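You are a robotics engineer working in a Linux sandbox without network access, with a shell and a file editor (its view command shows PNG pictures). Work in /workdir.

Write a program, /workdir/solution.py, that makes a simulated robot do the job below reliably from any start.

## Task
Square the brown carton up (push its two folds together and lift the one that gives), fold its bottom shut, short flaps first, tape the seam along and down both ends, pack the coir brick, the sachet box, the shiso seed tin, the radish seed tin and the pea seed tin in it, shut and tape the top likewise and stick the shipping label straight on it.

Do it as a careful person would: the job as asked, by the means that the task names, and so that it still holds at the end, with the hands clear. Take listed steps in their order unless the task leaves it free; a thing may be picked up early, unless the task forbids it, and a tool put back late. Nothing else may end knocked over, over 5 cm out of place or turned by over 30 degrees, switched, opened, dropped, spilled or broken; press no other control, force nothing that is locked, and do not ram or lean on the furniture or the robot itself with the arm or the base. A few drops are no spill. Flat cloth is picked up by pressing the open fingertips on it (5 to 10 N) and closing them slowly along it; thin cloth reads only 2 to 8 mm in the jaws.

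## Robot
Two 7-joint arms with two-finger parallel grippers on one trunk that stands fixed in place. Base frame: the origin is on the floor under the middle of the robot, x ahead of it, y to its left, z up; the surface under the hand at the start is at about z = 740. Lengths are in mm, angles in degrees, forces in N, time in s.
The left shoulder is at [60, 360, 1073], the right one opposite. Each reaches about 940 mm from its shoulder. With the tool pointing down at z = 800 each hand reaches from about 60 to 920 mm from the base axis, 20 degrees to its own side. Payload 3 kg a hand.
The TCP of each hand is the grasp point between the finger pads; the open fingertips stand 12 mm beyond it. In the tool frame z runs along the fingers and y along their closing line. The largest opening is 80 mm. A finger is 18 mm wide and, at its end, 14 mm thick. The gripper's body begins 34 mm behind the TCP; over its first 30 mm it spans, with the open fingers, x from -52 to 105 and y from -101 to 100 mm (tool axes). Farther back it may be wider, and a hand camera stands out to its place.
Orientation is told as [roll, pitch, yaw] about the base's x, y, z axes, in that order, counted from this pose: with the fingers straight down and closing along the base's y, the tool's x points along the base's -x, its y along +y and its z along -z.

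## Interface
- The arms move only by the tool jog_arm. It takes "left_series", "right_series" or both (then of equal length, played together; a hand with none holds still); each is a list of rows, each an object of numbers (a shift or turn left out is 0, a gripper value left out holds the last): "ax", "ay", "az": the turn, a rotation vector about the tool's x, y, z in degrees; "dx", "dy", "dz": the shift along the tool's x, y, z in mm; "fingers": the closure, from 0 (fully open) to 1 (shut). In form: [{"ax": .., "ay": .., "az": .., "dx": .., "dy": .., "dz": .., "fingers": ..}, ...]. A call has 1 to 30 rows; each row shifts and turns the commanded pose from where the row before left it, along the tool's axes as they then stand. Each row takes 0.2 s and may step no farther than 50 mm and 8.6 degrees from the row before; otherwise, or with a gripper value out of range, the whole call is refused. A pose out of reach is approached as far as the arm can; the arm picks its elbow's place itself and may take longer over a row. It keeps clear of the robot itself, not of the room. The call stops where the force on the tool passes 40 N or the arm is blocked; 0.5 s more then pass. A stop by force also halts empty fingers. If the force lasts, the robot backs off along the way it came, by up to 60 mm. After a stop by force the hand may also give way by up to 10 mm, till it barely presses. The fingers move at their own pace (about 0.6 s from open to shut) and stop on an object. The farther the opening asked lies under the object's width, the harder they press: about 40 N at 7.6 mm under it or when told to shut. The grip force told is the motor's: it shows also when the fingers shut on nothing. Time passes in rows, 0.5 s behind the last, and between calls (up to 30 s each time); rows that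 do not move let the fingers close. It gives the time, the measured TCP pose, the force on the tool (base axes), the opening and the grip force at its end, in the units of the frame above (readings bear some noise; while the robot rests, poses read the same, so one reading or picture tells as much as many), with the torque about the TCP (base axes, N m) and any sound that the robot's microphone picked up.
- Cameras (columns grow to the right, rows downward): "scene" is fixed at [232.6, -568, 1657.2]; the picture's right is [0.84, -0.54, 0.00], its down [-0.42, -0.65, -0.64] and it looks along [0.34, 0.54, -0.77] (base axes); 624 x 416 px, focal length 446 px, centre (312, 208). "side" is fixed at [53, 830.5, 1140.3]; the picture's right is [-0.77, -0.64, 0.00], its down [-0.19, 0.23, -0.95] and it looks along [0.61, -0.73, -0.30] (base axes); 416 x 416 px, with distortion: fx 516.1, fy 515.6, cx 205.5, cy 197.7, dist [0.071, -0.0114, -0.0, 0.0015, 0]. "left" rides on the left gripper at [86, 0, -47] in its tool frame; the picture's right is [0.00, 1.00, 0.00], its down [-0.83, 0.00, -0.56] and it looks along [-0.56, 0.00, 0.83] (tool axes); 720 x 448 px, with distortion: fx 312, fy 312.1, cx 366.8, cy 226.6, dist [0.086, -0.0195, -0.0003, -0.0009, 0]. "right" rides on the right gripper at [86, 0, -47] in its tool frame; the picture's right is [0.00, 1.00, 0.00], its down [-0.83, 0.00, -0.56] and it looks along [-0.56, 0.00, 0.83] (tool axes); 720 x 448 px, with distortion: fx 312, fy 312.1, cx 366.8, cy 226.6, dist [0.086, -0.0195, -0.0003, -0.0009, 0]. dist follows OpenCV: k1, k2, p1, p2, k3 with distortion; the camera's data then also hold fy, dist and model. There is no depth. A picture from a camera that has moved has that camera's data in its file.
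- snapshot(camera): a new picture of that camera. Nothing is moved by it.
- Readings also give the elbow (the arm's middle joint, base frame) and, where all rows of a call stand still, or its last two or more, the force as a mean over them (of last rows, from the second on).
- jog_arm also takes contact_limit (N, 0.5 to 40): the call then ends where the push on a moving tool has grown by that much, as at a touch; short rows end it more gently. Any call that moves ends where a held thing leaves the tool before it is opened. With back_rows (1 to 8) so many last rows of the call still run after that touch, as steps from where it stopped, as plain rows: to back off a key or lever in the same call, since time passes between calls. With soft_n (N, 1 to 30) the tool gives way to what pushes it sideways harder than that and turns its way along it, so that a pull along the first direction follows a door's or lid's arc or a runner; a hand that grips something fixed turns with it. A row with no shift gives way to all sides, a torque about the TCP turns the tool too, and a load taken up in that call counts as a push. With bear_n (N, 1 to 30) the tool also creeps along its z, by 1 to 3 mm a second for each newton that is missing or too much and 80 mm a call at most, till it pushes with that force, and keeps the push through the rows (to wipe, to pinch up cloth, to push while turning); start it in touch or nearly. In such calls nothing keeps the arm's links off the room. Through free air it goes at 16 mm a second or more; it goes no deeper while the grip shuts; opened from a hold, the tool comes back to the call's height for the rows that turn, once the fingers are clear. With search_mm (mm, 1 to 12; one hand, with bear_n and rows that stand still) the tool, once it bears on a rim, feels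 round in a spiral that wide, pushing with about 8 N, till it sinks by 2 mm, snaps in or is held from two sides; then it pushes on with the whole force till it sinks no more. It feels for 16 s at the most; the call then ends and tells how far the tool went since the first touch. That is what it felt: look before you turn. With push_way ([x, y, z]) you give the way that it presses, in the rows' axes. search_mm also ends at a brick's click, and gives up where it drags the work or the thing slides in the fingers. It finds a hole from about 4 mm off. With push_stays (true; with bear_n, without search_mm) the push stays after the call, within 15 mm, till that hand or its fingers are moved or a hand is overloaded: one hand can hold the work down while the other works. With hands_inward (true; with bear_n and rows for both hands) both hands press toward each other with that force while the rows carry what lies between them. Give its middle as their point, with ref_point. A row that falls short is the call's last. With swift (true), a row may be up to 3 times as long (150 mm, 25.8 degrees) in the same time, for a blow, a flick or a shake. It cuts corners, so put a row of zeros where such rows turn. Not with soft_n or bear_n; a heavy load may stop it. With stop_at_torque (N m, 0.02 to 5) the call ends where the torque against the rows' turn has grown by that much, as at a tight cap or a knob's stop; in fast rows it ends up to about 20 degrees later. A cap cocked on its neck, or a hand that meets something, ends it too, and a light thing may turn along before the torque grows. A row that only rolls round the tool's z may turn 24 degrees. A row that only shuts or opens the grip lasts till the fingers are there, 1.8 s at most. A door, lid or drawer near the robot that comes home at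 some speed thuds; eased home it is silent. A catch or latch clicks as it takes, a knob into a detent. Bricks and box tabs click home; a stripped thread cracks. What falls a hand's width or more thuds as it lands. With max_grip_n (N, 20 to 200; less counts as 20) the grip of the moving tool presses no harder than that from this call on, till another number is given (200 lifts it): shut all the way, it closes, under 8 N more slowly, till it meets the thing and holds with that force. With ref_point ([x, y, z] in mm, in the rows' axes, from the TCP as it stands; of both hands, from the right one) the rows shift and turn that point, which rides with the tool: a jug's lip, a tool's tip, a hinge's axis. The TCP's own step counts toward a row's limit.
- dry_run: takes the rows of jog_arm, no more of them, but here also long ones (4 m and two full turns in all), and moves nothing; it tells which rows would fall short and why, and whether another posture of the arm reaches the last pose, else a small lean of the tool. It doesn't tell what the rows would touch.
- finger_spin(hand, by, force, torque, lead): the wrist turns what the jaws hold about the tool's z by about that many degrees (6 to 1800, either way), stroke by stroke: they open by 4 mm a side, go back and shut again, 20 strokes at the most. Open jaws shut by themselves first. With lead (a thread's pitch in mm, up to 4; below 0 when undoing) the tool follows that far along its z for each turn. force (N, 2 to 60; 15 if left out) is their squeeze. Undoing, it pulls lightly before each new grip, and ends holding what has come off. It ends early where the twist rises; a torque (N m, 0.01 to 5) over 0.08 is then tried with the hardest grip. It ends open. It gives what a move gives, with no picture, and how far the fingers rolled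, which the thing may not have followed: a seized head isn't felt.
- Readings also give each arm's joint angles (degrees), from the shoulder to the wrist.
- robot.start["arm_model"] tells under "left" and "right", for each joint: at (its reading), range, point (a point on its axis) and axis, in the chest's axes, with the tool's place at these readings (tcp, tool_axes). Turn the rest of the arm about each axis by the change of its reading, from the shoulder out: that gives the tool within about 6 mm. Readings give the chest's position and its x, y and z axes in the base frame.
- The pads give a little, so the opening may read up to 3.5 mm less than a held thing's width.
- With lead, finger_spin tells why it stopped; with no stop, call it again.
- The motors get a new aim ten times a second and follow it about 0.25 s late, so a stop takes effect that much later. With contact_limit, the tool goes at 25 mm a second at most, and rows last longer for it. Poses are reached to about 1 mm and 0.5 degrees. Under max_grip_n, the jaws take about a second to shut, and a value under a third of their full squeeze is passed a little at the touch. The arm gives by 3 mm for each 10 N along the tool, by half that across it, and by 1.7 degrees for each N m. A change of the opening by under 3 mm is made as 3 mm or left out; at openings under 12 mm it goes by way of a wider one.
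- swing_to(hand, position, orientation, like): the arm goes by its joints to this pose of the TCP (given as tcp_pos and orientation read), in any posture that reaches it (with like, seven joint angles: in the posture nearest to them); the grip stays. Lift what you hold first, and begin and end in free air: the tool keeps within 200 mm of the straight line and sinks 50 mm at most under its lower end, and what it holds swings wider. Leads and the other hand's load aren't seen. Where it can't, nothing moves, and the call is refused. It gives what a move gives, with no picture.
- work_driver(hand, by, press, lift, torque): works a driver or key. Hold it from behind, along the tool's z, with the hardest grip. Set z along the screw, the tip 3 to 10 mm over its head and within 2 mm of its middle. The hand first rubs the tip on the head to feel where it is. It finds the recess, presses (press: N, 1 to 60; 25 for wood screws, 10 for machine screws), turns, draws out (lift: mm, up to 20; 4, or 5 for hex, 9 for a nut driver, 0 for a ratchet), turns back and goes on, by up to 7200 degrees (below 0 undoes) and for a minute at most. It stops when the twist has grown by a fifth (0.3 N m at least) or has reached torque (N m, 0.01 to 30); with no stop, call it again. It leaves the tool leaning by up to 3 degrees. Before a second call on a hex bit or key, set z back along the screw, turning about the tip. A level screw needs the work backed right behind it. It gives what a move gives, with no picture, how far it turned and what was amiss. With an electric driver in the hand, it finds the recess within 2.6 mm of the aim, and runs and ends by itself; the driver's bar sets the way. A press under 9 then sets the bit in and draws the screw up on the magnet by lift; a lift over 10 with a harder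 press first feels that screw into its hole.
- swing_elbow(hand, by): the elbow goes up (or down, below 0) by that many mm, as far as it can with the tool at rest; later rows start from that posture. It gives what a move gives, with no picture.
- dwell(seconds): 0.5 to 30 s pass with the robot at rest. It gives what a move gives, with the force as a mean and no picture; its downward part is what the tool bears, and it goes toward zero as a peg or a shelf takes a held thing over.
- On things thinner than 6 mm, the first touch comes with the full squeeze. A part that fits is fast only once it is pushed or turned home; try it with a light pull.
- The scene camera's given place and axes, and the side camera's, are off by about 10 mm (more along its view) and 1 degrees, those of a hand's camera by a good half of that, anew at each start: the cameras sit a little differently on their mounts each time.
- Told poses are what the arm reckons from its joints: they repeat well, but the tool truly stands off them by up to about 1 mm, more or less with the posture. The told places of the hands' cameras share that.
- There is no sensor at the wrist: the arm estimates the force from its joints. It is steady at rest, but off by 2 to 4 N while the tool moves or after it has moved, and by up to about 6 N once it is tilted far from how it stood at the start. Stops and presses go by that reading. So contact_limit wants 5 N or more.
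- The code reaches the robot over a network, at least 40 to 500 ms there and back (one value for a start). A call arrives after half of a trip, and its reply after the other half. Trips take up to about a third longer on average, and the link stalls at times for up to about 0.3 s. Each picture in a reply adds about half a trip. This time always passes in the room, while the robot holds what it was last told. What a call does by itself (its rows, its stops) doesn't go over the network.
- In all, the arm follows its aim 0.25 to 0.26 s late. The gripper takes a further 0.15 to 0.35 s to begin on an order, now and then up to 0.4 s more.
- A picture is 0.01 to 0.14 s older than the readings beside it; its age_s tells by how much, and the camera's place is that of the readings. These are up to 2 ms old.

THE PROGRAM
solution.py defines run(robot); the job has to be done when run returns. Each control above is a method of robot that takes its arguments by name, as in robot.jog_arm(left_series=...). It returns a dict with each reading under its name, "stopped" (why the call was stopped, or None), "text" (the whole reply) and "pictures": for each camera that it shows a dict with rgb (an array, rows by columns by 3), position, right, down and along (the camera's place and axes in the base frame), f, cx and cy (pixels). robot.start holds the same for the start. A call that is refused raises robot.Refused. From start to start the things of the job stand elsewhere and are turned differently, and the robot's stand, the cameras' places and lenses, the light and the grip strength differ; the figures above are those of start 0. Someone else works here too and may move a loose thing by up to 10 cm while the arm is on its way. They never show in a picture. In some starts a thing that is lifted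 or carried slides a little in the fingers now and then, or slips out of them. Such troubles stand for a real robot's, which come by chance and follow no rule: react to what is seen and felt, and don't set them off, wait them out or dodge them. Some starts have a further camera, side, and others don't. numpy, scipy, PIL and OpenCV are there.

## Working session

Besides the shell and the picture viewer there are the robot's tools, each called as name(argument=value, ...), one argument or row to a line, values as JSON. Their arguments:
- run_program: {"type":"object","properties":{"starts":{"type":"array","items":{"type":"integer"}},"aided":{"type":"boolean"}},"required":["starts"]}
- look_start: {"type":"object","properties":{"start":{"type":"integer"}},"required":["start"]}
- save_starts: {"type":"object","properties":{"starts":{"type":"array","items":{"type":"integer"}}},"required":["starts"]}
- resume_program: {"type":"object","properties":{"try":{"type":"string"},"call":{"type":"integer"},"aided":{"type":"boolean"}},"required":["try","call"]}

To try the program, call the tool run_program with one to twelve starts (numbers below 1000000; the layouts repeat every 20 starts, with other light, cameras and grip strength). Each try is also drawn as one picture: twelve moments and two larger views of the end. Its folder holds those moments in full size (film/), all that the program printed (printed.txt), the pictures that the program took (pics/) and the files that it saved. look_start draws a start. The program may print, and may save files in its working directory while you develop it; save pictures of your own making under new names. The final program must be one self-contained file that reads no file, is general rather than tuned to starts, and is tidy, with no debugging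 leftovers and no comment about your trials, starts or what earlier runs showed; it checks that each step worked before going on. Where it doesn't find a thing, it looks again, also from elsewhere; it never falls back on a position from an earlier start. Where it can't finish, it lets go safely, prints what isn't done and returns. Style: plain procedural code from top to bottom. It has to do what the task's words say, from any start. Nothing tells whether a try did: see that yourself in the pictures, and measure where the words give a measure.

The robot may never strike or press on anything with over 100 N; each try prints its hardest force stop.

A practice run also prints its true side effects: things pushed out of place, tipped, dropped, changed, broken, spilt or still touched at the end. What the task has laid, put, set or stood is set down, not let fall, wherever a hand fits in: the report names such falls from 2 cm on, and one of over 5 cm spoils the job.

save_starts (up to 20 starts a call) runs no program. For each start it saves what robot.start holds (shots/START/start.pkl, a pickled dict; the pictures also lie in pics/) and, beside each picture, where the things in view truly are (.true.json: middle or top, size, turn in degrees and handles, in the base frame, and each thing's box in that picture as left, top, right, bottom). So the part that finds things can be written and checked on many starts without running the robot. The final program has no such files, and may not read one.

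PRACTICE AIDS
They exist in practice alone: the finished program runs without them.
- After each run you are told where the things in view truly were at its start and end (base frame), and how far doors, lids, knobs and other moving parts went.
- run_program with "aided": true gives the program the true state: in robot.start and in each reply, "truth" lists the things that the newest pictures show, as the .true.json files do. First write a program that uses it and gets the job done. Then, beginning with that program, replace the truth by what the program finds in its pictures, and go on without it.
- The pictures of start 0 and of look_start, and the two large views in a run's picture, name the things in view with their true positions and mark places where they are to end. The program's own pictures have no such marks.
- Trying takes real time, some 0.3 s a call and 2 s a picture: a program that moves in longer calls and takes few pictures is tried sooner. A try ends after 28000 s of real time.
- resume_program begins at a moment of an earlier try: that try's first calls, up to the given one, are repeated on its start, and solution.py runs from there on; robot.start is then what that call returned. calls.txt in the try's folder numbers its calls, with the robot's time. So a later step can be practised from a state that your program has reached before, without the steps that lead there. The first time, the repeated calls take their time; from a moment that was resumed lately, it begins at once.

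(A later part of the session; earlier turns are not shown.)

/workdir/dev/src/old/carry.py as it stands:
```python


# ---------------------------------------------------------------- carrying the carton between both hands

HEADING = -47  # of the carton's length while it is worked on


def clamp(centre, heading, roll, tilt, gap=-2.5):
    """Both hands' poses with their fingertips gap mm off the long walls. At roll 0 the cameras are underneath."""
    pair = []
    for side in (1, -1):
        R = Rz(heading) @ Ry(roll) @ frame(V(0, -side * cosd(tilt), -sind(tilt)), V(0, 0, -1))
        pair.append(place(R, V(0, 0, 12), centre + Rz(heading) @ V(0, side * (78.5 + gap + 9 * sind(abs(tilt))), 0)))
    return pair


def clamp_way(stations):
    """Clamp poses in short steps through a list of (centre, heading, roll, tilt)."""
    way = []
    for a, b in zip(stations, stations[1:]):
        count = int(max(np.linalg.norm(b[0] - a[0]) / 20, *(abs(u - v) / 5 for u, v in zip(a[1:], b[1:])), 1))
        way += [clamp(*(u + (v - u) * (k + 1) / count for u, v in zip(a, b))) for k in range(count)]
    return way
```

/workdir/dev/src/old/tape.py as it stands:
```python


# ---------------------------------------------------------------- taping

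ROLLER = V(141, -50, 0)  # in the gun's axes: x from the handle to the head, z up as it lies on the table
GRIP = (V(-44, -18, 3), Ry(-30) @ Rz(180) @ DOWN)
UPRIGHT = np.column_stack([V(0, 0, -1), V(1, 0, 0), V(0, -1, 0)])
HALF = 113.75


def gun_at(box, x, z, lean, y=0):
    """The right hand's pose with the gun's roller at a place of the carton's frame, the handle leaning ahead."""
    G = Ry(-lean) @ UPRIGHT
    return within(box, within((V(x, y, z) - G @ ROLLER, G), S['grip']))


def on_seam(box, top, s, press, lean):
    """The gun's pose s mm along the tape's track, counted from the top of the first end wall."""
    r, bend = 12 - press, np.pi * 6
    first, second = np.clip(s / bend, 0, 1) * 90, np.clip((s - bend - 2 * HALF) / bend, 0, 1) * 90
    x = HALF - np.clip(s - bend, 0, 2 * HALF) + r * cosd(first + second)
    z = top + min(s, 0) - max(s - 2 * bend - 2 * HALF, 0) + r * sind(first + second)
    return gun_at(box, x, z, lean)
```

```bash
cd /workdir/dev/src; cat arm.py square.py carry.py
```

```text
# ---------------------------------------------------------------- postures

def chain(hand, q):
    """TCP places, tool axes, joint points and joint axes of an arm, for many sets of joint angles at once."""
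    model, chest = S['model'][hand], S['chest']
    turn, offset = np.tile(np.eye(3), (len(q), 1, 1)), np.zeros((len(q), 3))
    points, axes = [], []
    for i in range(7):
        point, axis = model['point'][i] + chest, unit(model['axis'][i])
        points.append(turn @ point + offset)
        axes.append(turn @ axis)
        turn = turn @ Rot.from_rotvec(np.radians(q[:, i:i + 1] - model['at'][i]) * axis).as_matrix()
        offset = points[-1] - turn @ point
    return turn @ (model['tcp'] + chest) + offset, turn @ np.transpose(model['tool_axes']), np.stack(points, 1), np.stack(axes, 1)


def solve(hand, pose, q, rounds, bounded=False):
    """Moves the joint angles to a pose by least steps, as the arm does. Gives them and what each set misses by."""
    low, high = np.transpose(S['model'][hand]['range'])
    for _ in range(rounds):
        p, R, points, axes = chain(hand, q)
        miss = np.hstack([(pose[0] - p) / 300, Rot.from_matrix(pose[1] @ R.transpose(0, 2, 1)).as_rotvec()])
        J = np.concatenate([np.cross(axes, (p[:, None] - points) / 300), axes], 2)
        step = J @ np.linalg.solve(J.transpose(0, 2, 1) @ J + 1e-3 * np.eye(6), miss[..., None])
        q = q + np.degrees(np.clip(step[..., 0], -0.4, 0.4))
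        if bounded:
            q = np.clip(q, low, high)
    return q, np.linalg.norm(miss, axis=1) * 300


def limbs(hand, q):
    """Centres of balls, about 60 mm in radius, that cover the arm (eight), the gripper and what it holds."""
    p, R, points, _ = chain(hand, q)
    shoulder, elbow, wrist = points[:, 1], points[:, 3], points[:, 4]
    upper = [shoulder + (elbow - shoulder) * t for t in (0.5, 1)]
    fore = [elbow + (wrist - elbow) * t for t in (0.25, 0.5, 0.75, 1)]
    gripper = [V(0, 0, -240), V(0, 0, -150), V(0, 55, -70), V(0, -55, -70), V(60, 0, -65), V(0, 0, -35)]
    tool = [p + R @ at for at in gripper + S['load'][hand]]
    return np.stack(upper + fore + tool, 1)


def leeway(hand, q):
    """Degrees to each joint's limit, then half the mm to the mast, the other arm's column, the table and the shelf."""
    low, high = np.transpose(S['model'][hand]['range'])
    x, y, z = limbs(hand, q).transpose(2, 0, 1)
    mast = np.hypot(x + 150, y) - 110
    column = np.sqrt((x - 60) ** 2 + (y + SIDE[hand] * 360) ** 2 + np.maximum(z - 1100, 0) ** 2) - 170
    table = np.minimum(z[:, :6].min(1) - 110, z[:, 6:8].min(1) - 85) - TABLE
    shelf = np.hypot(np.maximum(S['shelf'] - x, 0), np.maximum(SHELF_HEIGHT - z, 0)) - 62
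    return np.column_stack([np.minimum(q - low, high - q), np.column_stack([mast.min(1), column.min(1), table, shelf.min(1)]) / 2])


def postures(hand, poses, q=None):
    """Follows a list of poses from many postures. Gives the joint angles along the way and each posture's least leeway."""
    if q is None:
        low, high = np.transpose(S['model'][hand]['range'])
        q = low + (high - low) * np.random.default_rng(0).uniform(0.1, 0.9, (200, 7))
        q, _ = solve(hand, poses[0], q, 30, bounded=True)
    way, least = [], np.full((len(q), 12), 999.0)
    for pose in [poses[0]] + [between(a, b, t) for a, b in zip(poses, poses[1:]) for t in fractions(a, b, 50, 10)]:
        before = q
        q, miss = solve(hand, pose, q, 4)
        way.append(q)
        least = np.minimum(least, np.column_stack([leeway(hand, q), np.where(miss < 3, 60 - abs(q - before).max(1), -99)]))
    return np.stack(way, 1), least


def room(hand, q):
    """Half the mm that each posture keeps from the carton, the leaflet, the low things and the other arm."""
    other = HANDS[hand == 'left']
    balls = limbs(hand, q)
    x, y, z = balls.transpose(2, 0, 1)
    carton = np.hypot(np.maximum(np.hypot(x - S['centre'][0], y - S['centre'][1]) - 140, 0), np.maximum(z - 995, 0))
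    leaflet = np.hypot(np.maximum(S['shelf'] + 150 - x, 0), np.maximum(z - 1005, 0))
    apart = np.linalg.norm(balls[:, :, None] - limbs(other, joints(other)[None])[0], axis=3).min((1, 2))
    return np.minimum.reduce([carton.min(1) - 50, leaflet.min(1) - 50, z.min(1) - 880, apart - 130]) / 2


def swing_leeway(hand, start, ends):
    """The least leeway on the way by the joints between one posture and each of many."""
    stages = [start + (ends - start) * t for t in np.linspace(0, 1, 17)[1:-1]]
    return np.min([np.minimum(room(hand, q), leeway(hand, q)[:, 7:].min(1)) for q in stages], 0)


def swing(hand, q):
    """Takes an arm to a posture along the straight way of its joints, in short swings. Tells whether it got there."""
    start = joints(hand)
    count = int(np.ceil(abs(q - start).max() / 45))
    for step in np.linspace(start, q, count + 1)[1:]:
        p, R = (part[0] for part in chain(hand, step[None])[:2])
        turn = Rot.from_matrix(R @ DOWN).as_euler('xyz', degrees=True)
        try:
            stopped = act('swing_to', hand=hand, position=p.tolist(), orientation=turn.tolist(), like=step.tolist())['stopped']
        except S['robot'].Refused as e:
            trace('   refused', step.round(), p.round(), str(e)[:100])
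            continue
        trace('   swung', step.round(), '->', joints(hand).round(), p.round())
        S[hand] = pose_of(hand)
        if stopped:
            raise Trouble(stopped)
        if abs(joints(hand) - step).max() > 60:
            break
    return abs(joints(hand) - q).max() < 25


def swings_to(hand, q, seed):
    """The postures to pass on the way to posture q, in one swing or two, and the least leeway on that way."""
    now = joints(hand)
    single = swing_leeway(hand, now, q[None])[0]
    if single > 12 and not seed:
        return [q], single
    low, high = np.transpose(S['model'][hand]['range'])
    detours = np.random.default_rng(seed).normal(0, 22, (400, 7))
    halts = np.clip((now + q) / 2 + detours, low + 15, high - 15)
    least = np.minimum(swing_leeway(hand, now, halts), swing_leeway(hand, q, halts))
    best = np.argmax(np.minimum(least, 15) - 0.05 * np.linalg.norm(detours, axis=1))
    return ([halts[best], q], least[best]) if seed or least[best] > single + 3 else ([q], single)


def aside(hand, pose):
    """The same pose, high up and on the hand's own side of the carton, where it may turn freely."""
    x, y, z = pose[0]
    return V(x, S['centre'][1] + SIDE[hand] * max(SIDE[hand] * (y - S['centre'][1]), 250), max(z, 1030)), pose[1]


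def withdraw(*hands):
    ways = {hand: [aside(hand, S[hand])] for hand in hands if np.linalg.norm(aside(hand, S[hand])[0] - S[hand][0]) > 30}
    if ways:
        move(ways)


def prepare(hand, poses):
    """Brings a hand to the side of the first of these poses, in a posture from which it can follow them all."""
    poses = [aside(hand, poses[0])] + poses + [aside(hand, poses[-1])]
    for attempt in range(4):
        now = joints(hand)
        direct = postures(hand, [S[hand]] + poses, now[None])[1]
        trace('ready', hand, 'direct %.0f/%s' % (direct.min(), LIMITS[direct.argmin()]))
        direct = direct.min()
        if direct > 12:
            break
        way, least = postures(hand, poses)
        trace('   best %.0f/%s' % (least.min(1).max(), LIMITS[least[least.min(1).argmax()].argmin()]))
        first, along = way[:, 0], least.min(1)
        merit = np.minimum(along, 20) - 0.012 * abs(first - now).sum(1)
        plans = []
        for i in np.argsort(-merit):
            if along[i] > direct + 2 and len(plans) < 5 and all(abs(first[i] - plan[1][-1]).max() > 25 for plan in plans):
                halts, free = swings_to(hand, first[i], attempt)
                plans.append((min(merit[i], free + 5) - len(halts), halts, free))
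        if not plans:
            break
        merit, halts, free = max(plans, key=lambda plan: plan[0])
        trace('   plan', round(merit), len(halts), round(free))
        if free > -10 and all(swing(hand, q) for q in halts):
            break
    go(hand, poses[0])


def ready(hand, poses):
    """Brings a hand through free air to the first of these poses, so that it can follow them all."""
    withdraw(hand)
    prepare(hand, poses)
    go(hand, poses[0])


def ready_both(pairs):
    withdraw(*HANDS)
    for hand, poses in zip(HANDS, zip(*pairs)):
        prepare(hand, list(poses))
    both(pairs[:1])


# ---------------------------------------------------------------- squaring the carton

def on_folds(sheet, long_slope, short_slope, hinge_y, hinge_z, squeeze):
    """Both hands' poses with a finger's side on each fold, the two lower walls sloping up from the crease between them."""
    angle = long_slope + short_slope
    gap = 3 * sind(angle / 2) - 1 - squeeze
    overlap = np.interp(angle, [45, 90], [7, 16])
    left = V(0, hinge_y + 220 * cosd(long_slope) + gap, hinge_z + 220 * sind(long_slope))
    right = V(0, hinge_y - 150 * cosd(short_slope) - gap, hinge_z + 150 * sind(short_slope))
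    leans = min(np.interp(angle, [20, 70], [0, 12]), 41 - short_slope), max(-3, long_slope - 41)
    return [within(sheet, place(Rx(lean) @ Rz(-90 * side) @ DOWN, V(-9, 0, 12 - overlap), fold))
            for lean, side, fold in zip(leans, (1, -1), (left, right))]


def opened_by(sheet, angle):
    long_slope = np.interp(angle, [2, 12, 25, 45, 135], [2, 11, 20, 30, 85])
    return on_folds(sheet, long_slope, angle - long_slope, np.interp(angle, [20, 60], [-110, 15]), np.interp(angle, [12, 25], [9, 16]),
                    np.interp(angle, [6, 12, 20, 30, 45], [8, 6, 4, 3, 2]))


def on_sheet(sheet, up):
    return [within(sheet, place(Rx(5 * side) @ Rz(-90 * side) @ DOWN, V(0, 0, 12), V(0, 105 * side - 75, up))) for side in (1, -1)]


def lay_sheet_straight():
    """Slides the flat carton under the fingertips of both hands till it lies straight, with room for a hand beside the gun."""
    goal = flat(V(S['spot'][0], within(S['gun'], flat(ROLL, 0))[0][1] + 347, TABLE), 0)
    for attempt in range(4):
        sheet = find_sheet()
        if (abs(sheet[0] - goal[0]) < V(25, 4 + attempt, 1)).all() and abs(heading_of(sheet)) < 3:
            return sheet
        way = [on_sheet(between(sheet, goal, t), 7.5) for t in fractions(sheet, goal, 15, 3)]
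        ready_both([on_sheet(sheet, 200), on_sheet(sheet, 7)] + way[::3]); peek('drag')
        both([on_sheet(sheet, 22)], opening=48)
        both([on_sheet(sheet, 7.5)], mm=2); watch('on sheet')
        both(way, mm=8); watch('dragged')
        both([on_sheet(goal, 30), on_sheet(goal, 200)], mm=25)
        S['centre'] = goal[0] + V(0, -75, -TABLE)
    raise Trouble('the flat carton does not stay where it is put')


def square_up():
    """Pushes the two folds together, lifts them and opens the carton past square, so that it stays a tube."""
    sheet = lay_sheet_straight()
    opening = [opened_by(sheet, angle) for angle in [3, 4.5, 6, 8, 10, 12, 14.5, 17, 20, 23, 26] + list(range(30, 131, 5))]
    easing = [on_folds(sheet, 82, 48 - 26 * t, 15, 16 - 4 * t, 2) for t in np.linspace(0, 1, 7)[1:]]
    ready_both([on_folds(sheet, 0.5, 0.5, -110, 200, -8), on_folds(sheet, 0.5, 0.5, -110, 8.5, -7)] + opening[::5] + easing[1::2]); peek('sheet')
    both([on_folds(sheet, 0.5, 0.5, -110, 60, -8)], opening=48)
    both([on_folds(sheet, 0.5, 0.5, -110, 8.5, -7)], mm=15)
    both([on_folds(sheet, 0.5, 0.5, -110, 8.5, 8)], mm=3); fl('pushed')
    both(opening, mm=8); watch('opened')
    act('dwell', seconds=3)
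    both(easing, mm=8); watch('eased')
    aside = sheet[1] @ V(0, 1, 0)
    both([(S['left'], shifted(S['right'], -25 * aside))], mm=2); watch('right off')
    both([(shifted(S['left'], 55 * aside), S['right'])], mm=5); watch('let go')
    both([(shifted(S['left'], 60 * aside + V(0, 0, 60)), shifted(S['right'], -100 * aside + V(0, 0, 230)))])
    S['centre'] = within(sheet, flat(V(0, -30, -TABLE), 0))[0]


# ---------------------------------------------------------------- moving the carton between both hands

HALF_LENGTH, HALF_WIDTH = 113.75, 78.5  # outside
BOTTOM_UP, UPRIGHT = 918.75, 845.5  # the height of the face that is on top
FLOOR = 747.0  # inside


def clamp(centre, heading, roll, tilt, half):
    """Both hands' poses with their fingertips half mm to either side of a place. At roll 0 the cameras are underneath."""
    pair = []
    for side in (1, -1):
        R = Rz(heading) @ Ry(roll) @ frame(V(0, -side * cosd(tilt), -sind(tilt)), V(0, 0, -1))
        pair.append(place(R, V(0, 0, 12), centre + Rz(heading) @ V(0, side * (half + 9 * abs(sind(tilt))), 0)))
    return pair


def clamp_way(stations, tilt, half):
    """Clamp poses in short steps through a list of (centre, heading, roll)."""
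    way = []
    for a, b in zip(stations, stations[1:]):
        count = int(max(np.linalg.norm(b[0] - a[0]) / 20, abs(b[1] - a[1]) / 5, abs(b[2] - a[2]) / 5, 1))
        way += [clamp(*(u + (v - u) * (k + 1) / count for u, v in zip(a, b)), tilt, half) for k in range(count)]
    return way


def carry(stations, tilt=0):
    """Takes the carton between the fingertips of both hands and carries it through a list of (grip centre, heading, roll)."""
    first, last = stations[0], stations[-1]
    half = HALF_WIDTH - 2.5
    way = clamp_way(stations, tilt, half)
    before = [clamp(first[0] + V(0, 0, 120), *first[1:], tilt, half + 90), clamp(*first, tilt, half + 40)]
    after = [clamp(*last, tilt, half + 12), clamp(last[0] + V(0, 0, 70), *last[1:], tilt, half + 40), clamp(V(*last[0][:2], 1000), *last[1:], tilt, half + 90)]
    ready_both(before + way[::3] + after); peek('carry')
    both(before[1:], opening=64)
    both([clamp(*first, tilt, half)], mm=4)
    settle(); watch('clamped')
    both(way[:-1], mm=20, deg=5); watch('carried')
    both(way[-1:], mm=3); watch('down')
    both(after[:1], mm=5)
    both(after[1:])


def stand_bottom_up():
    """Tips the tube, whose bottom faces the robot, on to its top flaps at the work spot."""
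    centre, heading = find_tube()
    grip, end = V(*centre[:2], 900), S['spot'] + V(46.5, 0, 0)
    carry([(grip, heading, 90), (grip + V(0, 0, 60), heading, 90), (end + V(-15, 0, 955), 0, 135),
           (end + V(0, 0, 900), 0, 180), (end + V(0, 0, 875), 0, 180), (end + V(0, 0, 865), 0, 180)])
    S['centre'], S['heading'], S['top'] = S['spot'], 0, BOTTOM_UP


def turn_over():
    """Turns the carton from its top flaps on to an end, and from there on to its taped bottom."""
    box = set_carton(0)
    grip, heading, spot = within(box, flat(V(-46, 0, 892), 0))[0], heading_of(box), S['spot']
    carry([(grip, heading, 0), (grip + V(0, 0, 70), heading, 10), (spot + V(-15, 10, 980), 0, 45), (spot + V(10, 20, 945), 0, 80),
           (spot + V(15, 20, 912), 0, 90), (spot + V(15, 20, 900), 0, 90)]); mark('on end'); carton_pictures('end')
    carry([(spot + V(-46, 20, 900), 0, 90), (spot + V(-40, 20, 935), 0, 100), (spot + V(0, 10, 935), 0, 135), (spot + V(35, 0, 880), 0, 165),
           (spot + V(46, 0, 850), 0, 176), (spot + V(46, 0, 837), 0, 180), (spot + V(46, 0, 825), 0, 180)], -12)
    S['centre'], S['heading'], S['top'] = spot, 0, UPRIGHT


def swivel(box, heading, by_ends=False):
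    """Slides the carton round between the sides of both hands' fingers, by its long walls or by its ends."""
    half, extra = (HALF_LENGTH, 90) if by_ends else (HALF_WIDTH, 0)
    height, end = V(0, 0, S['top'] - 28), S['spot']
    first, last = (box[0] + height, heading_of(box) - extra, 0), (end + height, heading + extra, 0)
    way = clamp_way([first, last], 78, half - 2)
    before = [clamp(first[0] + V(0, 0, 110), *first[1:], 70, half + 40), clamp(*first, 78, half + 15)]
    after = [clamp(*last, 78, half + 15), clamp(last[0] + V(0, 0, 110), *last[1:], 70, half + 40)]
    ready_both(before + way[::3] + after); peek('swivel')
    both(before[1:], opening=56 if by_ends else 80, mm=20)
    both([clamp(*first, 78, half - 2)], mm=4); watch('caged')
    both(way, mm=15, deg=5); watch('turned')
    both(after[:1], mm=5)
    both(after[1:])
    S['centre'], S['heading'] = end, heading


def set_carton(heading):
    """Slides the carton to the work spot, with this heading. Gives where it then stands."""
    for attempt in range(4):
        box = find_carton()
        slack = 1 + attempt / 2
        if np.linalg.norm(box[0] - S['spot']) < 10 * slack and abs(heading_of(box) - heading) < 3 * slack:
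            return box
        swivel(box, heading)
    raise Trouble('the carton does not stay where it is put')
```

```bash
cd /workdir/dev/src; cat flaps.py tape.py
```

```text
# ---------------------------------------------------------------- flaps

def on_flaps(box, short, angle, reach, lean, face=1, off=(0, 0), alike=False):
    """Both hands' poses with a fingertip on each long or short flap, reach mm from its hinge, or off that outward and upward.

    The angle is 0 for a flap that stands straight up and 90 for a shut one. The fingers are on the flaps' outer faces, or
    with face -1 on their inner ones. The hands lean outward. Their cameras face outward too, or alike: both toward the robot."""
    pair, up = [], V(0, 0, 1)
    for side in (1, -1):
        out = side * (V(1, 0, 0) if short else V(0, 1, 0))
        hinge = (112 * out + (S['top'] - 5.75) * up if short else 77 * out + (S['top'] - 1.75) * up) + off[0] * out + off[1] * up
        R = frame(-out * sind(lean) - up * cosd(lean), out)
        along, normal = up * cosd(angle) - out * sind(angle), face * (out * cosd(angle) + up * sind(angle))
        if face == 1 and angle < -lean:
            at, R = place(R, V(-10.75, 0, reach - 63), hinge + 75 * along)
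        else:
            at, R = place(R, V(0, 0, 12), hinge + reach * along + (1.75 + 9 * abs(R[:, 0] @ normal)) * normal)
        pair.append(within(box, (at, R @ Rz(180) if alike and side == 1 else R)))
    return pair


def work_flaps(before, stroke, after):
    ready_both(before + stroke[::3] + after); peek('flaps')
    both(before[1:], opening=0, mm=15)
    both(stroke, mm=8); watch('pushed')
    act('dwell', seconds=3)
    both(after, mm=15)


def splay_flaps(short, to):
    """Bends two flaps outward from inside. They spring back by two fifths of the way."""
    box = find_carton()
    work_flaps([on_flaps(box, short, 0, reach, 12, -1, (-8, 0), short) for reach in (105, 60)],
               [on_flaps(box, short, angle, 60, np.interp(angle, [-40, 0], [0, 12]), -1, (0, 0), short) for angle in np.arange(0, to - 1, -7.5)],
               [on_flaps(box, short, to * share, 60, 0, -1, (0, 0), short) for share in (0.85, 0.7, 0.5)] + [on_flaps(box, short, -60, 60, 0, -1, (10, 80), short)])


def raise_flaps(short, start, to):
    """Bends two splayed flaps up and inward."""
    box = find_carton()
    stroke = [on_flaps(box, short, angle, np.interp(angle, [-75, -30, 30, 90], [50, 60, 60, 42]), np.interp(angle, [-50, 60], [0, 0 if short else 30]), 1, (0, 0), short)
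              for angle in np.arange(to, start, -7.5)[::-1]]
    work_flaps([on_flaps(box, short, start, 50, 0, 1, off, short) for off in ((20, 120), (14, 0))], stroke,
               [on_flaps(box, short, to * share, 55, 0 if short else 25, 1, (0, 0), short) for share in (0.75, 0.4)]
               + [on_flaps(box, short, to * 0.3, 60, 0 if short else 20, 1, (25, 90), short)])


def fold_short_flaps(start):
    """Folds the short flaps far into the carton, so that they spring back no farther than level."""
    box = find_carton()
    stroke = [on_flaps(box, True, angle, np.interp(angle, [30, 90, 150], [60, 44, 35]), 14) for angle in np.arange(155, start - 1, -7.75)[::-1]]
    work_flaps([on_flaps(box, True, start, 60, 14, 1, off) for off in ((12, 50), (12, 0))], stroke,
               stroke[-2:-12:-3] + [on_flaps(box, True, 70, 50, 14, 1, (10, 90))])


# ---------------------------------------------------------------- taping

# The gun's axes: x from the handle to the head, z up as it lies on the table.
ROLL, ROLLER = V(36, 9.5, 0), V(141, -50, 0)
TAIL = (V(-130, -18, 0), Rz(180) @ DOWN)
GRIP = (V(-44, -18, 3), Ry(-30) @ Rz(180) @ DOWN)
ON_ITS_HEAD = np.column_stack([V(0, 0, -1), V(1, 0, 0), V(0, -1, 0)])
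TAPING = -50  # the carton's heading while it is taped


def gun_at(box, x, z, lean):
    """The right hand's pose with the gun's roller over the carton's middle line and the handle leaning outward."""
    G = Ry(lean) @ ON_ITS_HEAD
    return within(box, within((V(x, 0, z) - G @ ROLLER, G), S['grip']))


def drag_gun(gun, to):
    """Slides the gun over the table by the end of its handle."""
    first, last = within(gun, TAIL), within(to, TAIL)
    ready('right', [shifted(first, V(0, 0, 250)), first, last, shifted(last, V(0, 0, 100))])
    go('right', shifted(first, V(0, 0, 50)), opening=44)
    go('right', first, mm=10)
    set_opening(['right'], 0)
    go('right', last, mm=8, deg=3)
    set_opening(['right'], 44)
    go('right', shifted(last, V(0, 0, 50)), shifted(last, V(0, 0, 250)))
    S['gun'] = to


def clear_of_feeder(gun):
    """The nearest place for the gun at which the hand that takes it keeps off the labels and their feeder."""
    for step in range(13):
        turn = np.clip(-heading_of(gun), -2 * step, 2 * step)
        moved = gun[0] + step * V(-3, 4, 0), Rz(turn) @ gun[1]
        x, y, _ = within(moved, (V(-44, -120, 0), np.eye(3)))[0] - S['label']
        if y > 68 or x < -62 or (y > 50 and x < -38):
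            break
    return moved if step else None


def press_on(hand, poses, push):
    """Steps through the poses till the hand pushes that much harder. Gives the number of the pose reached."""
    for i, pose in enumerate(poses):
        go(hand, pose, pose, pose, pose, mm=5)
        if i == 1:
            free = force(hand)
        if i > 1 and (free - force(hand)) @ unit(push) > np.linalg.norm(push):
            return i
    raise Trouble('the %s hand touched nothing' % hand)


def hold_pose(box, above):
    return within(box, place(Ry(-10) @ DOWN, V(9, 0, 12), V(-50, 0, S['top'] + above)))


def hold_shut(box):
    """Presses both long flaps down with the open fingers of the left hand."""
    ready('left', [hold_pose(box, 120), hold_pose(box, -8)]); shot('left', 'hold%03d' % NCALL[0])
    go('left', hold_pose(box, 80), hold_pose(box, 20), opening=80, mm=8)
    go('left', hold_pose(box, -7.5), opening=64, mm=4); settle(); watch('held')


def roll_tape(box):
    """Rolls tape on to the end wall, from below up to its edge, and on along the seam past its middle."""
    top, wall = S['top'], HALF_LENGTH + 12
    gaps = np.arange(9, -10, -1.5)
    gap = gaps[press_on('right', [gun_at(box, wall + gap, top - 30, 48) for gap in gaps], box[1] @ V(-2.5, 0, 0))]
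    gb('wall %.1f' % gap, box)
    go('right', gun_at(box, wall + gap - 3, top - 30, 48), mm=2); settle(); gb('pressed', box)
    go('right', gun_at(box, wall + gap - 3, top - 56, 48), mm=5); gb('low', box)
    go('right', gun_at(box, wall + gap - 3, top - 2, 48), mm=5); gb('high', box)
    go('right', gun_at(box, wall + gap + 10, top + 5, 48), gun_at(box, wall, top + 28, 34), gun_at(box, 105, top + 28, 20), mm=10, deg=4)
    gaps = np.arange(9, -10, -1.5)
    gap = gaps[press_on('right', [gun_at(box, 105, top + 12 + gap, 20) for gap in gaps], V(0, 0, -2.5))]
    gb('top %.1f' % gap, box)
    go('right', gun_at(box, 105, top + 12 + gap - 3, 20), mm=2); settle(); gb('pressed', box)
    go('right', gun_at(box, 110, top + 12 + gap - 3, 20), gun_at(box, -10, top + 12 + gap - 3, 20), mm=6); gb('end', box)
    go('right', gun_at(box, -5, top + 40, 20), gun_at(box, 100, top + 60, 30), mm=15, deg=4); gb('off', box)


def tape_half():
    """Holds the flaps shut with the left hand and tapes the half of the seam that lies to the right, and its end wall."""
    box, top = set_carton(TAPING), S['top']
    gun = find_gun()
    if clear_of_feeder(gun):
        drag_gun(gun, clear_of_feeder(gun))
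        gun = find_gun()
    S['grip'] = GRIP
    pick = within(gun, GRIP)
    way = [shifted(pick, V(0, 0, 100)), (V(box[0][0] + 50, gun[0][1] - 60, 1030), Rz(-90) @ GRIP[1]), gun_at(box, 170, top + 10, 48)]
    stroke = [gun_at(box, 130, top - 56, 48), gun_at(box, 130, top, 48), gun_at(box, 105, top + 12, 20), gun_at(box, -10, top + 12, 20)]
    hold_shut(box)
    S['load']['right'] = [GRIP[1].T @ (at - GRIP[0]) for at in (V(36, 10, 0), V(115, -35, 0))]
    ready('right', [shifted(pick, V(0, 0, 250)), pick] + way + stroke)
    go('right', shifted(pick, V(0, 0, 110)), opening=44); shot('right', 'gunnear%03d' % NCALL[0])
    go('right', shifted(pick, V(0, 0, 45)))
    go('right', pick, mm=6)
    set_opening(['right'], 0); settle(); shot('right', 'grip%03d' % NCALL[0]); gb('gripped', box); trace('grip', S['reply']['right_grasp_force'])
    go('right', shifted(pick, V(0, 0, 20)), mm=8)
    go('right', *way, mm=30, deg=6); shot('right', 'near%03d' % NCALL[0]); gb('near', box)
    go('right', gun_at(box, 140, top - 30, 48), mm=10)
    roll_tape(box)
    go('right', *way[::-1], shifted(pick, V(0, 0, 15)), mm=30, deg=6); shot('right', 'back%03d' % NCALL[0]); gb('back', box)
    go('right', pick, mm=3, contact_limit=12)
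    set_opening(['right'], 44)
    S['load']['right'] = []
    go('right', shifted(pick, V(0, 0, 45)), shifted(pick, V(0, 0, 250)))
    go('left', hold_pose(box, 30), mm=8)
    go('left', hold_pose(box, 120)); shot('left', 'tape%03d' % NCALL[0]); shot('right', 'wall%03d' % NCALL[0])


def tape_seam():
    tape_half(); mark('half')
    swivel(find_carton(), TAPING + 90)
    swivel(find_carton(), TAPING, by_ends=True); mark('round')
    tape_half(); mark('taped')
```

```bash
cd /workdir/dev/src; cat pack.py label.py aid.py job.py dbg.py end.py t9.py
```

```text
# ---------------------------------------------------------------- packing

# Each good's width, length and height, its middle's place in the carton as it is let go, and how far it leans then.
# The first three lean so that the gripper passes over the end wall.
GOODS = {
    'coir brick': (V(52, 100, 34), V(29, 18, 776), 19),
    'sachet box': (V(48, 85, 30), V(-38, 25, 776), 19),
    'shiso seed tin': (V(54, 54, 40), V(-24, -43, 779), 14),
    'radish seed tin': (V(54, 54, 40), V(0, 43, 801), 0),
    'pea seed tin': (V(54, 54, 40), V(0, -15, 804), 0),
}


def snug_up(box, size, start, end):
    """Slides a packed good under the left hand's fingertips toward the middle, out of the way of the short flaps."""
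    def on_top(at, up):
        R = Ry(-19 * np.sign(start[0])) @ Rz(-90) @ Ry(22) @ DOWN
        return within(box, place(R, V(-9, -14 * np.sign(start[0]), 12), V(*at, FLOOR + size[2] + up)))
    go('left', on_top(start, 20), opening=0, mm=10)
    gaps = np.arange(6, -8, -1.5)
    gap = gaps[press_on('left', [on_top(start, gap) for gap in gaps], V(0, 0, -2.5))]; trace('snug', gap, force('left'))
    go('left', on_top(end, gap - 1.5), mm=3); trace('   ', force('left')); watch('snug')
    go('left', on_top(end, 30), mm=8)


def pack(name, box):
    size, slot, lean = GOODS[name]
    at, heading = find_good(name)
    facing = -90 if slot[1] > 0 or not lean else 90
    grip = place(Ry(22 if lean else 15) @ DOWN, V(0, 0, 12), V(0, 0, size[2] / 2 - (12 if lean else 17)))
    drop = within(box, within((slot, Ry(-np.sign(slot[0]) * lean) @ Rz(facing)), grip))
    pick = within(flat(V(*at[:2], 746 + size[2] / 2), facing if 'tin' in name else nearest(heading + 90, facing, 180)), grip)
    way = [shifted(pick, V(0, 0, 150)), shifted(drop, V(0, 0, 150))]
    ready('left', [shifted(pick, V(0, 0, 170)), pick] + way + [drop])
    go('left', shifted(pick, V(0, 0, 110)), opening=size[0] + 18); shot('left', 'good%03d' % NCALL[0])
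    go('left', shifted(pick, V(0, 0, 25))); go('left', pick, mm=8)
    set_opening(['left'], 0); settle(); trace(name, 'width', width('left'), S['reply']['left_grasp_force'])
    go('left', *way, mm=25); shot('left', 'held%03d' % NCALL[0]); t = seen(name); trace(t and box[1].T @ (V(*t['centre']) - box[0]), force('left'))
    go('left', shifted(drop, V(0, 0, 40)), mm=20)
    touched = go('left', drop, mm=4, contact_limit=7); a = pose_of('left')[0]; settle()
    trace('touch', touched, pose_of('left')[0] - drop[0])
    set_opening(['left'], size[0] + 5); settle()
    go('left', shifted(drop, V(0, 0, 30) + box[1] @ V(-np.sign(slot[0]) * 30 * sind(lean), 0, 0)), mm=8); t = seen(name)
    trace('let go', t and (box[1].T @ (V(*t['centre']) - box[0]), t['tilt'], t['yaw']))
    if name == 'coir brick':
        snug_up(box, size, (36, 18), (27, 23))
    if name == 'sachet box':
        snug_up(box, size, (-33, 25), (-14, 31))
    go('left', way[1]); shot('left', 'in%03d' % NCALL[0])
    for n in GOODS:
        t = seen(n)
        if t and t['centre'][1] < box[0][1] + 100: trace('packed', n, box[1].T @ (V(*t['centre']) - box[0]), t['tilt'], t['yaw'])


# ---------------------------------------------------------------- labelling

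LABELLING = 30  # the carton's heading while it is labelled


def pinch(label, along, up, back=0):
    """The right hand's pose with its fingertips over and under a label's near end, which slopes up toward the hand."""
    R = Ry(45) @ Rz(35) @ frame(V(1, 0, 0), V(0, 1, 0))
    return within(label, place(R, V(0, 0, 12 + back), V(along, 0, up)))


def dab(label, along, across, up, lean=0):
    """The left hand's pose with its fingertips over a place on the label, leaning away from the right hand."""
    R = Rz(35) @ frame(V(-sind(lean), 0, -cosd(lean)), V(1, 0, 0))
    return within(label, place(R, V(0, 0, 12), V(along, across, up + 9 * sind(lean))))


def peel_label():
    label = find_label()
    take = [pinch(label, -31, 120, 40), pinch(label, -31, -1, 40), pinch(label, -31, -1), pinch(label, -29, 22), pinch(label, -29, 150)]
    withdraw(*HANDS)
    ready('right', take + [shifted(take[-1], V(0, 400, 0))]); lw('above', 'right')
    go('right', take[1], opening=34)
    go('right', take[2], mm=8)
    go('right', take[3], mm=3)
    set_opening(['right'], 0); settle()
    go('right', pinch(label, -29, 70), mm=5)
    go('right', take[4]); lw('up', 'right'); mark('up')


def lay_label(box):
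    """Lays the label on the carton, pins it there with the left hand and draws the right hand's fingers off it."""
    patch = within(box, flat(V(0, -34, S['top'] - 0.5), 0))
    lay = [pinch(patch, 50 - 85 * cosd(slope), 85 * sind(slope)) for slope in (53, 46, 39, 32, 28)]
    off = pinch(patch, 50 - 85 * cosd(28), 85 * sind(28), 40)
    ready('right', [shifted(lay[0], V(0, 0, 90))] + lay + [off]); lw('over', 'right')
    go('right', shifted(lay[0], V(0, 0, 10)), mm=20)
    go('right', *lay, mm=3)
    ready('left', [dab(patch, 80, 0, 130, 20), dab(patch, 34, 0, 0, 20)]); lw('look', 'left')
    go('left', dab(patch, 40, 0, 25, 20), opening=0, mm=20)
    go('left', dab(patch, 36, 0, -3, 20), mm=3); settle(); trace('pinned', force('left'))
    set_opening(['right'], 14)
    go('right', off, mm=3)
    nudge('right', V(0, 0, 100))
    withdraw('right')
    go('left', dab(patch, 36, 0, 15, 20), mm=8)
    return patch


def press_label(label):
    """Dabs the label all over with the left hand's fingertips."""
    for along in (36, 12, -12, -36):
        for across in (0, -24, 24):
            go('left', dab(label, along, across, 6), mm=15)
            go('left', *[dab(label, along, across, up) for up in (-2.5, -2.5)], mm=2.2)
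            go('left', dab(label, along, across, 8), mm=8)
    go('left', dab(label, 0, 0, 120)); lw('pressed', 'left')


# ---------------------------------------------------------------- truth stand-ins
def watch(tag):
    fl(tag)
def peek(tag):
    n = NCALL[0]
    for h in HANDS: shot(h, 'peek_%s%03d%s' % (tag, n, h[0]))
def carton_pictures(tag):
    ready_both([[(S['centre'] + V(-20, 250 * SIDE[hand], 1030), Rz(-90 * SIDE[hand]) @ DOWN) for hand in HANDS]])
    n = NCALL[0]; a = []
    for h in HANDS: shot(h, '%s%03d%s' % (tag, n, h[0])); a += S['reply']['truth']
    if not any(t['name'] == 'brown carton' for t in a): shot('scene'); a += S['reply']['truth']
    S['reply']['truth'] = a; fl(tag)
def find_sheet():
    carton_pictures('sheet'); c = T('brown carton')
    return flat(V(*c['centre'][:2], TABLE), nearest(c['yaw'] + 90, 0, 180))
def find_tube():
    carton_pictures('tube'); c = T('brown carton'); h = nearest(c['yaw'] + 90, 0, 180)
    return V(*c['centre'][:2], 0) - Rz(h) @ V(0, 77 / sind(c['tilt']) - (900 - c['centre'][2]) / np.tan(np.radians(c['tilt'])), 0), h
def find_carton():
    carton_pictures('box'); c = T('brown carton'); h = nearest(c['yaw'], S['heading'], 180)
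    p = V(*c['centre'][:2], 0); side = np.sign((Rz(h).T @ (p - S['centre']))[1])
    S['centre'] = p - Rz(h) @ V(0, side * 77, 0)
    w = T('brown carton right wall'); o = Rz(h).T @ (V(*w['centre'][:2], 0) - S['centre'])
    S['shear'] = 0
    if abs(abs(o[0]) - 112) < 8 and abs(o[1]) < 8:
        S['centre'] = S['centre'] + Rz(h) @ V(o[0] - np.sign(o[0]) * 112, 0, 0); S['shear'] = np.degrees((o[0] - np.sign(o[0]) * 112) / 77 * side)
    trace('carton', S['centre'], h, S['shear'])
    return flat(S['centre'], h)
def survey():
    S['shelf'], S['centre'] = 515, V(520, 0, 0)
    shot('scene', 'scene')
    ready_both([[(V(380, 330 * SIDE[hand], 1030), DOWN) for hand in HANDS]])
    set_opening(HANDS, 80); settle()
    for h in HANDS: shot(h, 'sv0' + h[0])
    S['label'] = V(*T('shipping label')['centre']); S['shelf'] = S['label'][0] + 45
    g = T('red tape gun'); S['gun'] = flat(V(*g['centre'][:2], 769), g['yaw'])
    S['spot'] = V(np.clip(560, S['label'][0] - 70, S['label'][0] + 15), (clear_of_feeder(S['gun']) or S['gun'])[0][1] + 272, 0)
    targets = V(*T('picking board')['centre'][:2], 770), (S['label'] + S['gun'][0]) / 2
    targets = [np.minimum(t, V(580, 450, 999)) for t in targets]
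    for k, (d, yaw) in enumerate([((-120, 0, 290), 0), ((-10, 110, 270), -70), ((-190, 40, 240), -15), ((-10, -110, 270), 70), ((30, 0, 290), 0)]):
        both([[cam_pose(t + V(*d) * V(1, side, 1), t, Rz(yaw * side) @ V(-1, 0, 0)) for t, side in zip(targets, (1, -1))]])
        for h in HANDS: shot(h, 'sv%d%s' % (k + 1, h[0]))
    c = T('brown carton'); S['centre'] = within(flat(V(*c['centre'][:2], 0), nearest(c['yaw'] + 90, 0, 180)), flat(V(0, -75, 0), 0))[0]
    S['heading'] = 0; S['top'] = BOTTOM_UP
    trace('spot', S['spot'], 'label', S['label'], 'gun', S['gun'][0])
def find_gun():
    ready('right', [shifted(within(S['gun'], GRIP), V(0, 0, 250))])
    shot('right', 'gun%03d' % NCALL[0]); g = seen('red tape gun'); trace('gun', g and (g['centre'], g['yaw']))
    if g: S['gun'] = flat(V(*g['centre'][:2], 769), g['yaw'])
    return S['gun']
def seen(name):
    return next((t for t in S['reply'].get('truth') or [] if t['name'] == name), None)
def find_good(name):
    t = T(name); return V(*t['centre']), t['yaw']
def find_label():
    ready('right', [cam_pose(S['label'] + V(-60, 0, 230), S['label'], V(-1, 0, 0))]); shot('right', 'label%03d' % NCALL[0])
    t = T('shipping label'); return flat(V(*t['centre']), nearest(t['yaw'] + 90, 0, 180))
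def lw(tag, hand):
    shot(hand, 'lab_%s%03d' % (tag, NCALL[0])); t = seen('shipping label')
    trace(tag, NCALL[0], t and {k: v for k, v in t.items() if k not in ('name', 'box', 'size')}, 'w', width('right'), 'FR', force('right'), 'FL', force('left'))
def trial():
    survey(); mark('surveyed')
    square_up(); mark('squared')
    stand_bottom_up(); mark('stood')
    splay_flaps(False, -90)
    fold_short_flaps(0)
    raise_flaps(False, -50, 90); mark('bottom folded')
    tape_seam()
    turn_over(); mark('upright')
    splay_flaps(False, -120)
    splay_flaps(True, -127.5); mark('splayed')
    box = find_carton(); box = flat(box[0], heading_of(box) + S["shear"])
    for name in GOODS:
        pack(name, box)
    mark('packed')
    raise_flaps(True, -73, 8)
    fold_short_flaps(-15)
    raise_flaps(False, -70, 95); mark('top folded')
    tape_seam()
    box = set_carton(LABELLING); mark('label')
    peel_label()
    press_label(lay_label(box))
    carton_pictures('done')


# ---------------------------------------------------------------- dev only
import pickle, builtins
np.set_printoptions(precision=1, suppress=True, linewidth=220)
_log = open('log.txt', 'w')
TR = {}
def ARM_MODEL(robot):
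    return robot.start.get('arm_model') or pickle.load(open('/workdir/shots/0/start.pkl', 'rb'))['arm_model']
def trace(*a):
    builtins.print(*a, file=_log); _log.flush()
_act = act
NCALL = [0]
def act(control, **arguments):
    r = _act(control, **arguments); NCALL[0] += 1
    note(r)
    ex = [l[:200] for l in r['text'].split('\n') if l and not l.startswith(('left_', 'right_', 'clock', 'chest', 'left joints', 'right joints', 'heard: rip'))]
    if ex and control != 'snapshot': trace('   #%d t=%.0f' % (NCALL[0], r['clock']), ex)
    return r
def note(r):
    for t in r.get('truth') or []:
        o = TR.get(t['name']); TR[t['name']] = t
        if o and 'centre' in t and not t['name'].startswith('brown carton ') and np.linalg.norm(V(*t['centre']) - o['centre']) > 12:
            d = min(np.linalg.norm(V(*r[h + '_tcp_pos']) - c) for h in HANDS for c in (t['centre'], o['centre']))
            if d > (200 if 'carton' in t['name'] or 'gun' in t['name'] else 70): trace('   MOVED #%d' % NCALL[0], t['name'], o['centre'], o.get('yaw'), '->', t['centre'], t.get('yaw'), 'L', r['left_tcp_pos'], 'R', r['right_tcp_pos'])
def T(name): return TR.get(name) or TR.get('brown carton ' + name)
def shot(cam, name=None):
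    try: r = S['robot'].snapshot(camera=cam); NCALL[0] += 1
    except S['robot'].Refused: return
    note(r)
    S['reply']['truth'] = r.get('truth') or []
    p = r['pictures'][cam]; p['truth'] = r.get('truth'); p['all'] = dict(TR); p['state'] = {k: S.get(k) for k in ('centre', 'heading', 'top', 'left', 'right', 'label', 'gun')}; p['reply'] = {k: v for k, v in r.items() if k not in ('pictures', 'truth', 'text')}
    if name:
        pickle.dump(p, open(name + '.pkl', 'wb'))
    return p
def fl(tag=''):
    seen = {x['name'] for x in S['reply'].get('truth', [])}
    c = T('brown carton') or dict(centre=None, yaw=None, tilt=None)
    flaps = ' '.join('%s%s=%.0f' % (n.split()[2][:2], n.split()[3][0].upper(), t['now']) for n, t in sorted(TR.items()) if n.endswith('flap') and abs(t['now']) > 1.5 and n in seen)
    walls = [t['now'] for n, t in TR.items() if n.endswith('wall') and n in seen]
    trace('%s #%d t=%.0f c=%s yaw %s tilt %s %s %s | FL%s FR%s' % (tag, NCALL[0], S['reply']['clock'], c['centre'], c['yaw'], c['tilt'], walls[:1], flaps, force('left'), force('right')))
def qs(tag=''):
    trace(tag, 'qL', joints('left').round(), 'qR', joints('right').round())
def parts():
    for t in S['reply'].get('truth', []):
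        if 'carton' in t['name']: trace('   ', t['name'][13:], {k: v for k, v in t.items() if k in ('centre', 'top', 'yaw', 'tilt', 'now', 'pivot', 'axis', 'size')})
def names(): trace([t['name'] for t in S['reply'].get('truth', []) if 'carton' not in t['name']])
def gb(tag, box):
    p, R = pose_of('right'); G = R @ S['grip'][1].T
    roller = box[1].T @ (p + G @ (ROLLER - S['grip'][0]) - box[0])
    g = T('red tape gun'); seen = any(x['name'] == 'red tape gun' for x in S['reply'].get('truth') or [])
    off = S['grip'][0] + G.T @ (np.array(g['centre']) - p) if seen else None
    c = T('brown carton'); heard = [l[7:] for l in S['heard'].split('\n') if 'heard' in l]; S['heard'] = ''
    trace(tag, '#%d roller' % NCALL[0], roller, 'F', box[1].T @ force('right'), 'Ty %.2f' % (box[1].T @ S['reply']['right_torque'])[1], 'w', width('right'), 'gun', off, 'FL', box[1].T @ force('left'), [int(x) for x in c['centre'][:2]], int(c['yaw']), heard or '')
def cam_pose(cam_pos, target, x):
    along = unit(np.array(target, float) - cam_pos)
    down = -np.array(x, float); down = unit(down - along * down.dot(along))
    C = np.column_stack([np.cross(down, along), down, along])
    Ct = np.column_stack([[0, 1, 0], unit([-0.827, 0, -0.562]), unit([-0.562, 0, 0.827])])
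    R = C @ Ct.T
    return (np.array(cam_pos, float) - R @ V(86, 0, -47), R)
LIMITS = ['q1', 'q2', 'q3', 'q4', 'q5', 'q6', 'q7', 'ms', 'co', 'tb', 'sh', 'jp']
def mark(tag):
    trace('MARK', tag, NCALL[0], 't=%.0f' % S['reply']['clock'])
    pickle.dump(({k: v for k, v in S.items() if k not in ('robot', 'reply', 'heard')}, TR), open('state%d.pkl' % NCALL[0], 'wb'))
def restore(run, n):
    s, tr = pickle.load(open('/workdir/runs/%s/state%d.pkl' % (run, n), 'rb'))
    S.update(s); tr.update(TR); TR.update(tr); NCALL[0] = n


def run(robot):
    begin(robot)
    for t in robot.start.get('truth') or []: TR[t['name']] = t
    try: trial()
    except Exception as e:
        import traceback; trace(''.join(traceback.format_exc().splitlines(True)[-9:]))
        trace('TROUBLE', e); qs(); fl()
        for h in HANDS: trace(h, pose_of(h)[0], S['reply'][h + '_orientation'])
        for c in ('left', 'right', 'scene', 'side'): shot(c, 'stop_' + c)
def trial():
    restore('091_start5', 450); S['top'] = UPRIGHT; S['spot'] = V(498, 50, 0)
    box = find_carton(); box = flat(box[0], heading_of(box) + S["shear"])
    for name in GOODS:
        pack(name, box)
    mark('packed')
    raise_flaps(True, -73, 8)
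    fold_short_flaps(-15)
    raise_flaps(False, -70, 95); mark('top folded')
    tape_seam()
    box = set_carton(LABELLING); mark('label')
    peel_label()
    press_label(lay_label(box))
    carton_pictures('done')
```

```bash
cd /workdir; ls runs | tail -8; dev/lg.sh runs/092_start5 90 230 2>/dev/null || dev/lg.sh 092_start5 90 230; cat dev/lg.sh; cat dev/vis.py
```

```text
089_start10
089_start2
089_start5
090_start10
090_start2
090_start5
091_start5
092_start5
#!/bin/bash
# lg.sh run_dir [lines]
grep -v "swung\|^ready\|  best\|  plan\|^    [~^ ]" /workdir/runs/$1/log.txt | cut -c1-${3:-190} | tail -${2:-20}
import numpy as np, cv2
from scipy.spatial.transform import Rotation as Rot
from scipy.optimize import least_squares

def camera_of(pic, fix=None):
    axes = np.column_stack([pic['right'], pic['down'], pic['along']])
    u, _, vt = np.linalg.svd(axes); axes = u @ vt
    place = np.array(pic['position'], float)
    if fix is None: fix = pic.get('fix', np.zeros(6))
    return place + axes @ fix[:3], axes @ Rot.from_rotvec(np.radians(fix[3:])).as_matrix()

def project(pic, P):
    place, axes = camera_of(pic)
    d = (np.asarray(P, float) - place) @ axes
    z = np.where(d[..., 2] > 1, d[..., 2], np.nan)
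    x, y = d[..., 0] / z, d[..., 1] / z
    if pic.get('dist') is not None:
        k1, k2, p1, p2, k3 = pic['dist']
        r = x * x + y * y
        r = np.where(r < 3, r, np.nan)
        s = 1 + r * (k1 + r * (k2 + r * k3))
        x, y = x * s + 2 * p1 * x * y + p2 * (r + 2 * x * x), y * s + p1 * (r + 2 * y * y) + 2 * p2 * x * y
    return np.nan_to_num(np.stack([x * pic['f'] + pic['cx'], y * pic.get('fy', pic['f']) + pic['cy']], -1), nan=-999)

def rays(pic, uv):
    K = np.array([[pic['f'], 0, pic['cx']], [0, pic.get('fy', pic['f']), pic['cy']], [0, 0, 1]])
    n = cv2.undistortPointsIter(np.asarray(uv, float).reshape(-1, 1, 2), K, pic.get('dist'), None, None, (3, 20, 1e-6)).reshape(-1, 2)
    place, axes = camera_of(pic)
    d = np.column_stack([n, np.ones(len(n))]) @ axes.T
    return place, d / np.linalg.norm(d, axis=1)[:, None]

def on_plane(pic, uv, z):
    o, d = rays(pic, uv)
    return o + d * ((z - o[2]) / d[:, 2])[:, None]

def finger_mask(pic):
    h, w = pic['rgb'].shape[:2]
    m = np.full((h, w), 255, np.uint8)
    cv2.fillPoly(m, [np.array([[60, 448], [150, 335], [265, 320], [265, 448]]), np.array([[470, 448], [470, 320], [590, 335], [680, 448]])], 0)
    return m

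def plan_view(pic, z, centre, half, res):
    a = np.arange(-half, half, res)
    X, Y = np.meshgrid(centre[0] - a, centre[1] - a, indexing='ij')
    uv = project(pic, np.stack([X, Y, np.full_like(X, z)], -1)).astype(np.float32)
    return cv2.remap(pic['rgb'], uv[..., 0], uv[..., 1], cv2.INTER_CUBIC), cv2.remap(finger_mask(pic), uv[..., 0], uv[..., 1], cv2.INTER_NEAREST)

def calibrate(pics, centre, z=775, verbose=False):
    sift = cv2.SIFT_create(contrastThreshold=0.02, enable_precise_upscale=True)
    feats = []
    half, res = 330, 0.8
    for pic in pics:
        pic['fix'] = np.zeros(6)
        im, mask = plan_view(pic, z, centre, half, res)
        kp, des = sift.detectAndCompute(cv2.cvtColor(im, cv2.COLOR_RGB2GRAY), cv2.erode(mask, np.ones((15, 15))))
        keep = [i for i, k in enumerate(kp) if k.size < 14]
        pt = np.array([kp[i].pt for i in keep])
        P = np.column_stack([centre[0] + half - pt[:, 1] * res, centre[1] + half - pt[:, 0] * res, np.full(len(pt), z)])
        place, axes = camera_of(pic)
        d = (P - place) @ axes
        feats.append((P, d / np.linalg.norm(d, axis=1)[:, None], des[keep]))
    pairs = []
    for i in range(len(pics)):
        for j in range(i):
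            near = (np.linalg.norm(feats[i][0][:, None] - feats[j][0][None], axis=2) < 60).astype(np.uint8)
            m = [a[0] for a in cv2.BFMatcher().knnMatch(feats[i][2], feats[j][2], k=2, mask=near) if len(a) == 2 and a[0].distance < min(0.7 * a[1].distance, 230)]
            if m: pairs.append((i, j, feats[i][1][[a.queryIdx for a in m]], feats[j][1][[a.trainIdx for a in m]]))
    def errors(fix):
        cams = [camera_of(p, fix) for p in pics]
        out = []
        for i, j, a, b in pairs:
            a, b = a @ cams[i][1].T, b @ cams[j][1].T
            base = cams[i][0] - cams[j][0]
            spread = np.hypot(np.linalg.norm(np.cross(base, a), axis=1), np.linalg.norm(np.cross(base, b), axis=1))
            out.append(np.cross(a, b) @ base / spread * pics[i]['f'])
        return np.concatenate(out)
    fix = np.zeros(6)
    prior = np.array([5, 5, 7, .6, .6, .6])
    for scale in (10, 6, 3, 2, 1, 1, 0.6, 0.6):
        weight = 1 / (1 + (errors(fix) / scale) ** 2)
        fix = least_squares(lambda f: np.concatenate([errors(f) * weight, f / prior * 2]), fix).x
    e = errors(fix)
    if verbose: print('n', len(e), 'inl', (abs(e) < 1).sum(), 'med', np.median(abs(e)).round(2), 'before', np.median(abs(errors(np.zeros(6)))).round(2), 'fix', fix.round(2), [len(p[2]) for p in pairs])
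    for p in pics: p['fix'] = fix
    return fix
```

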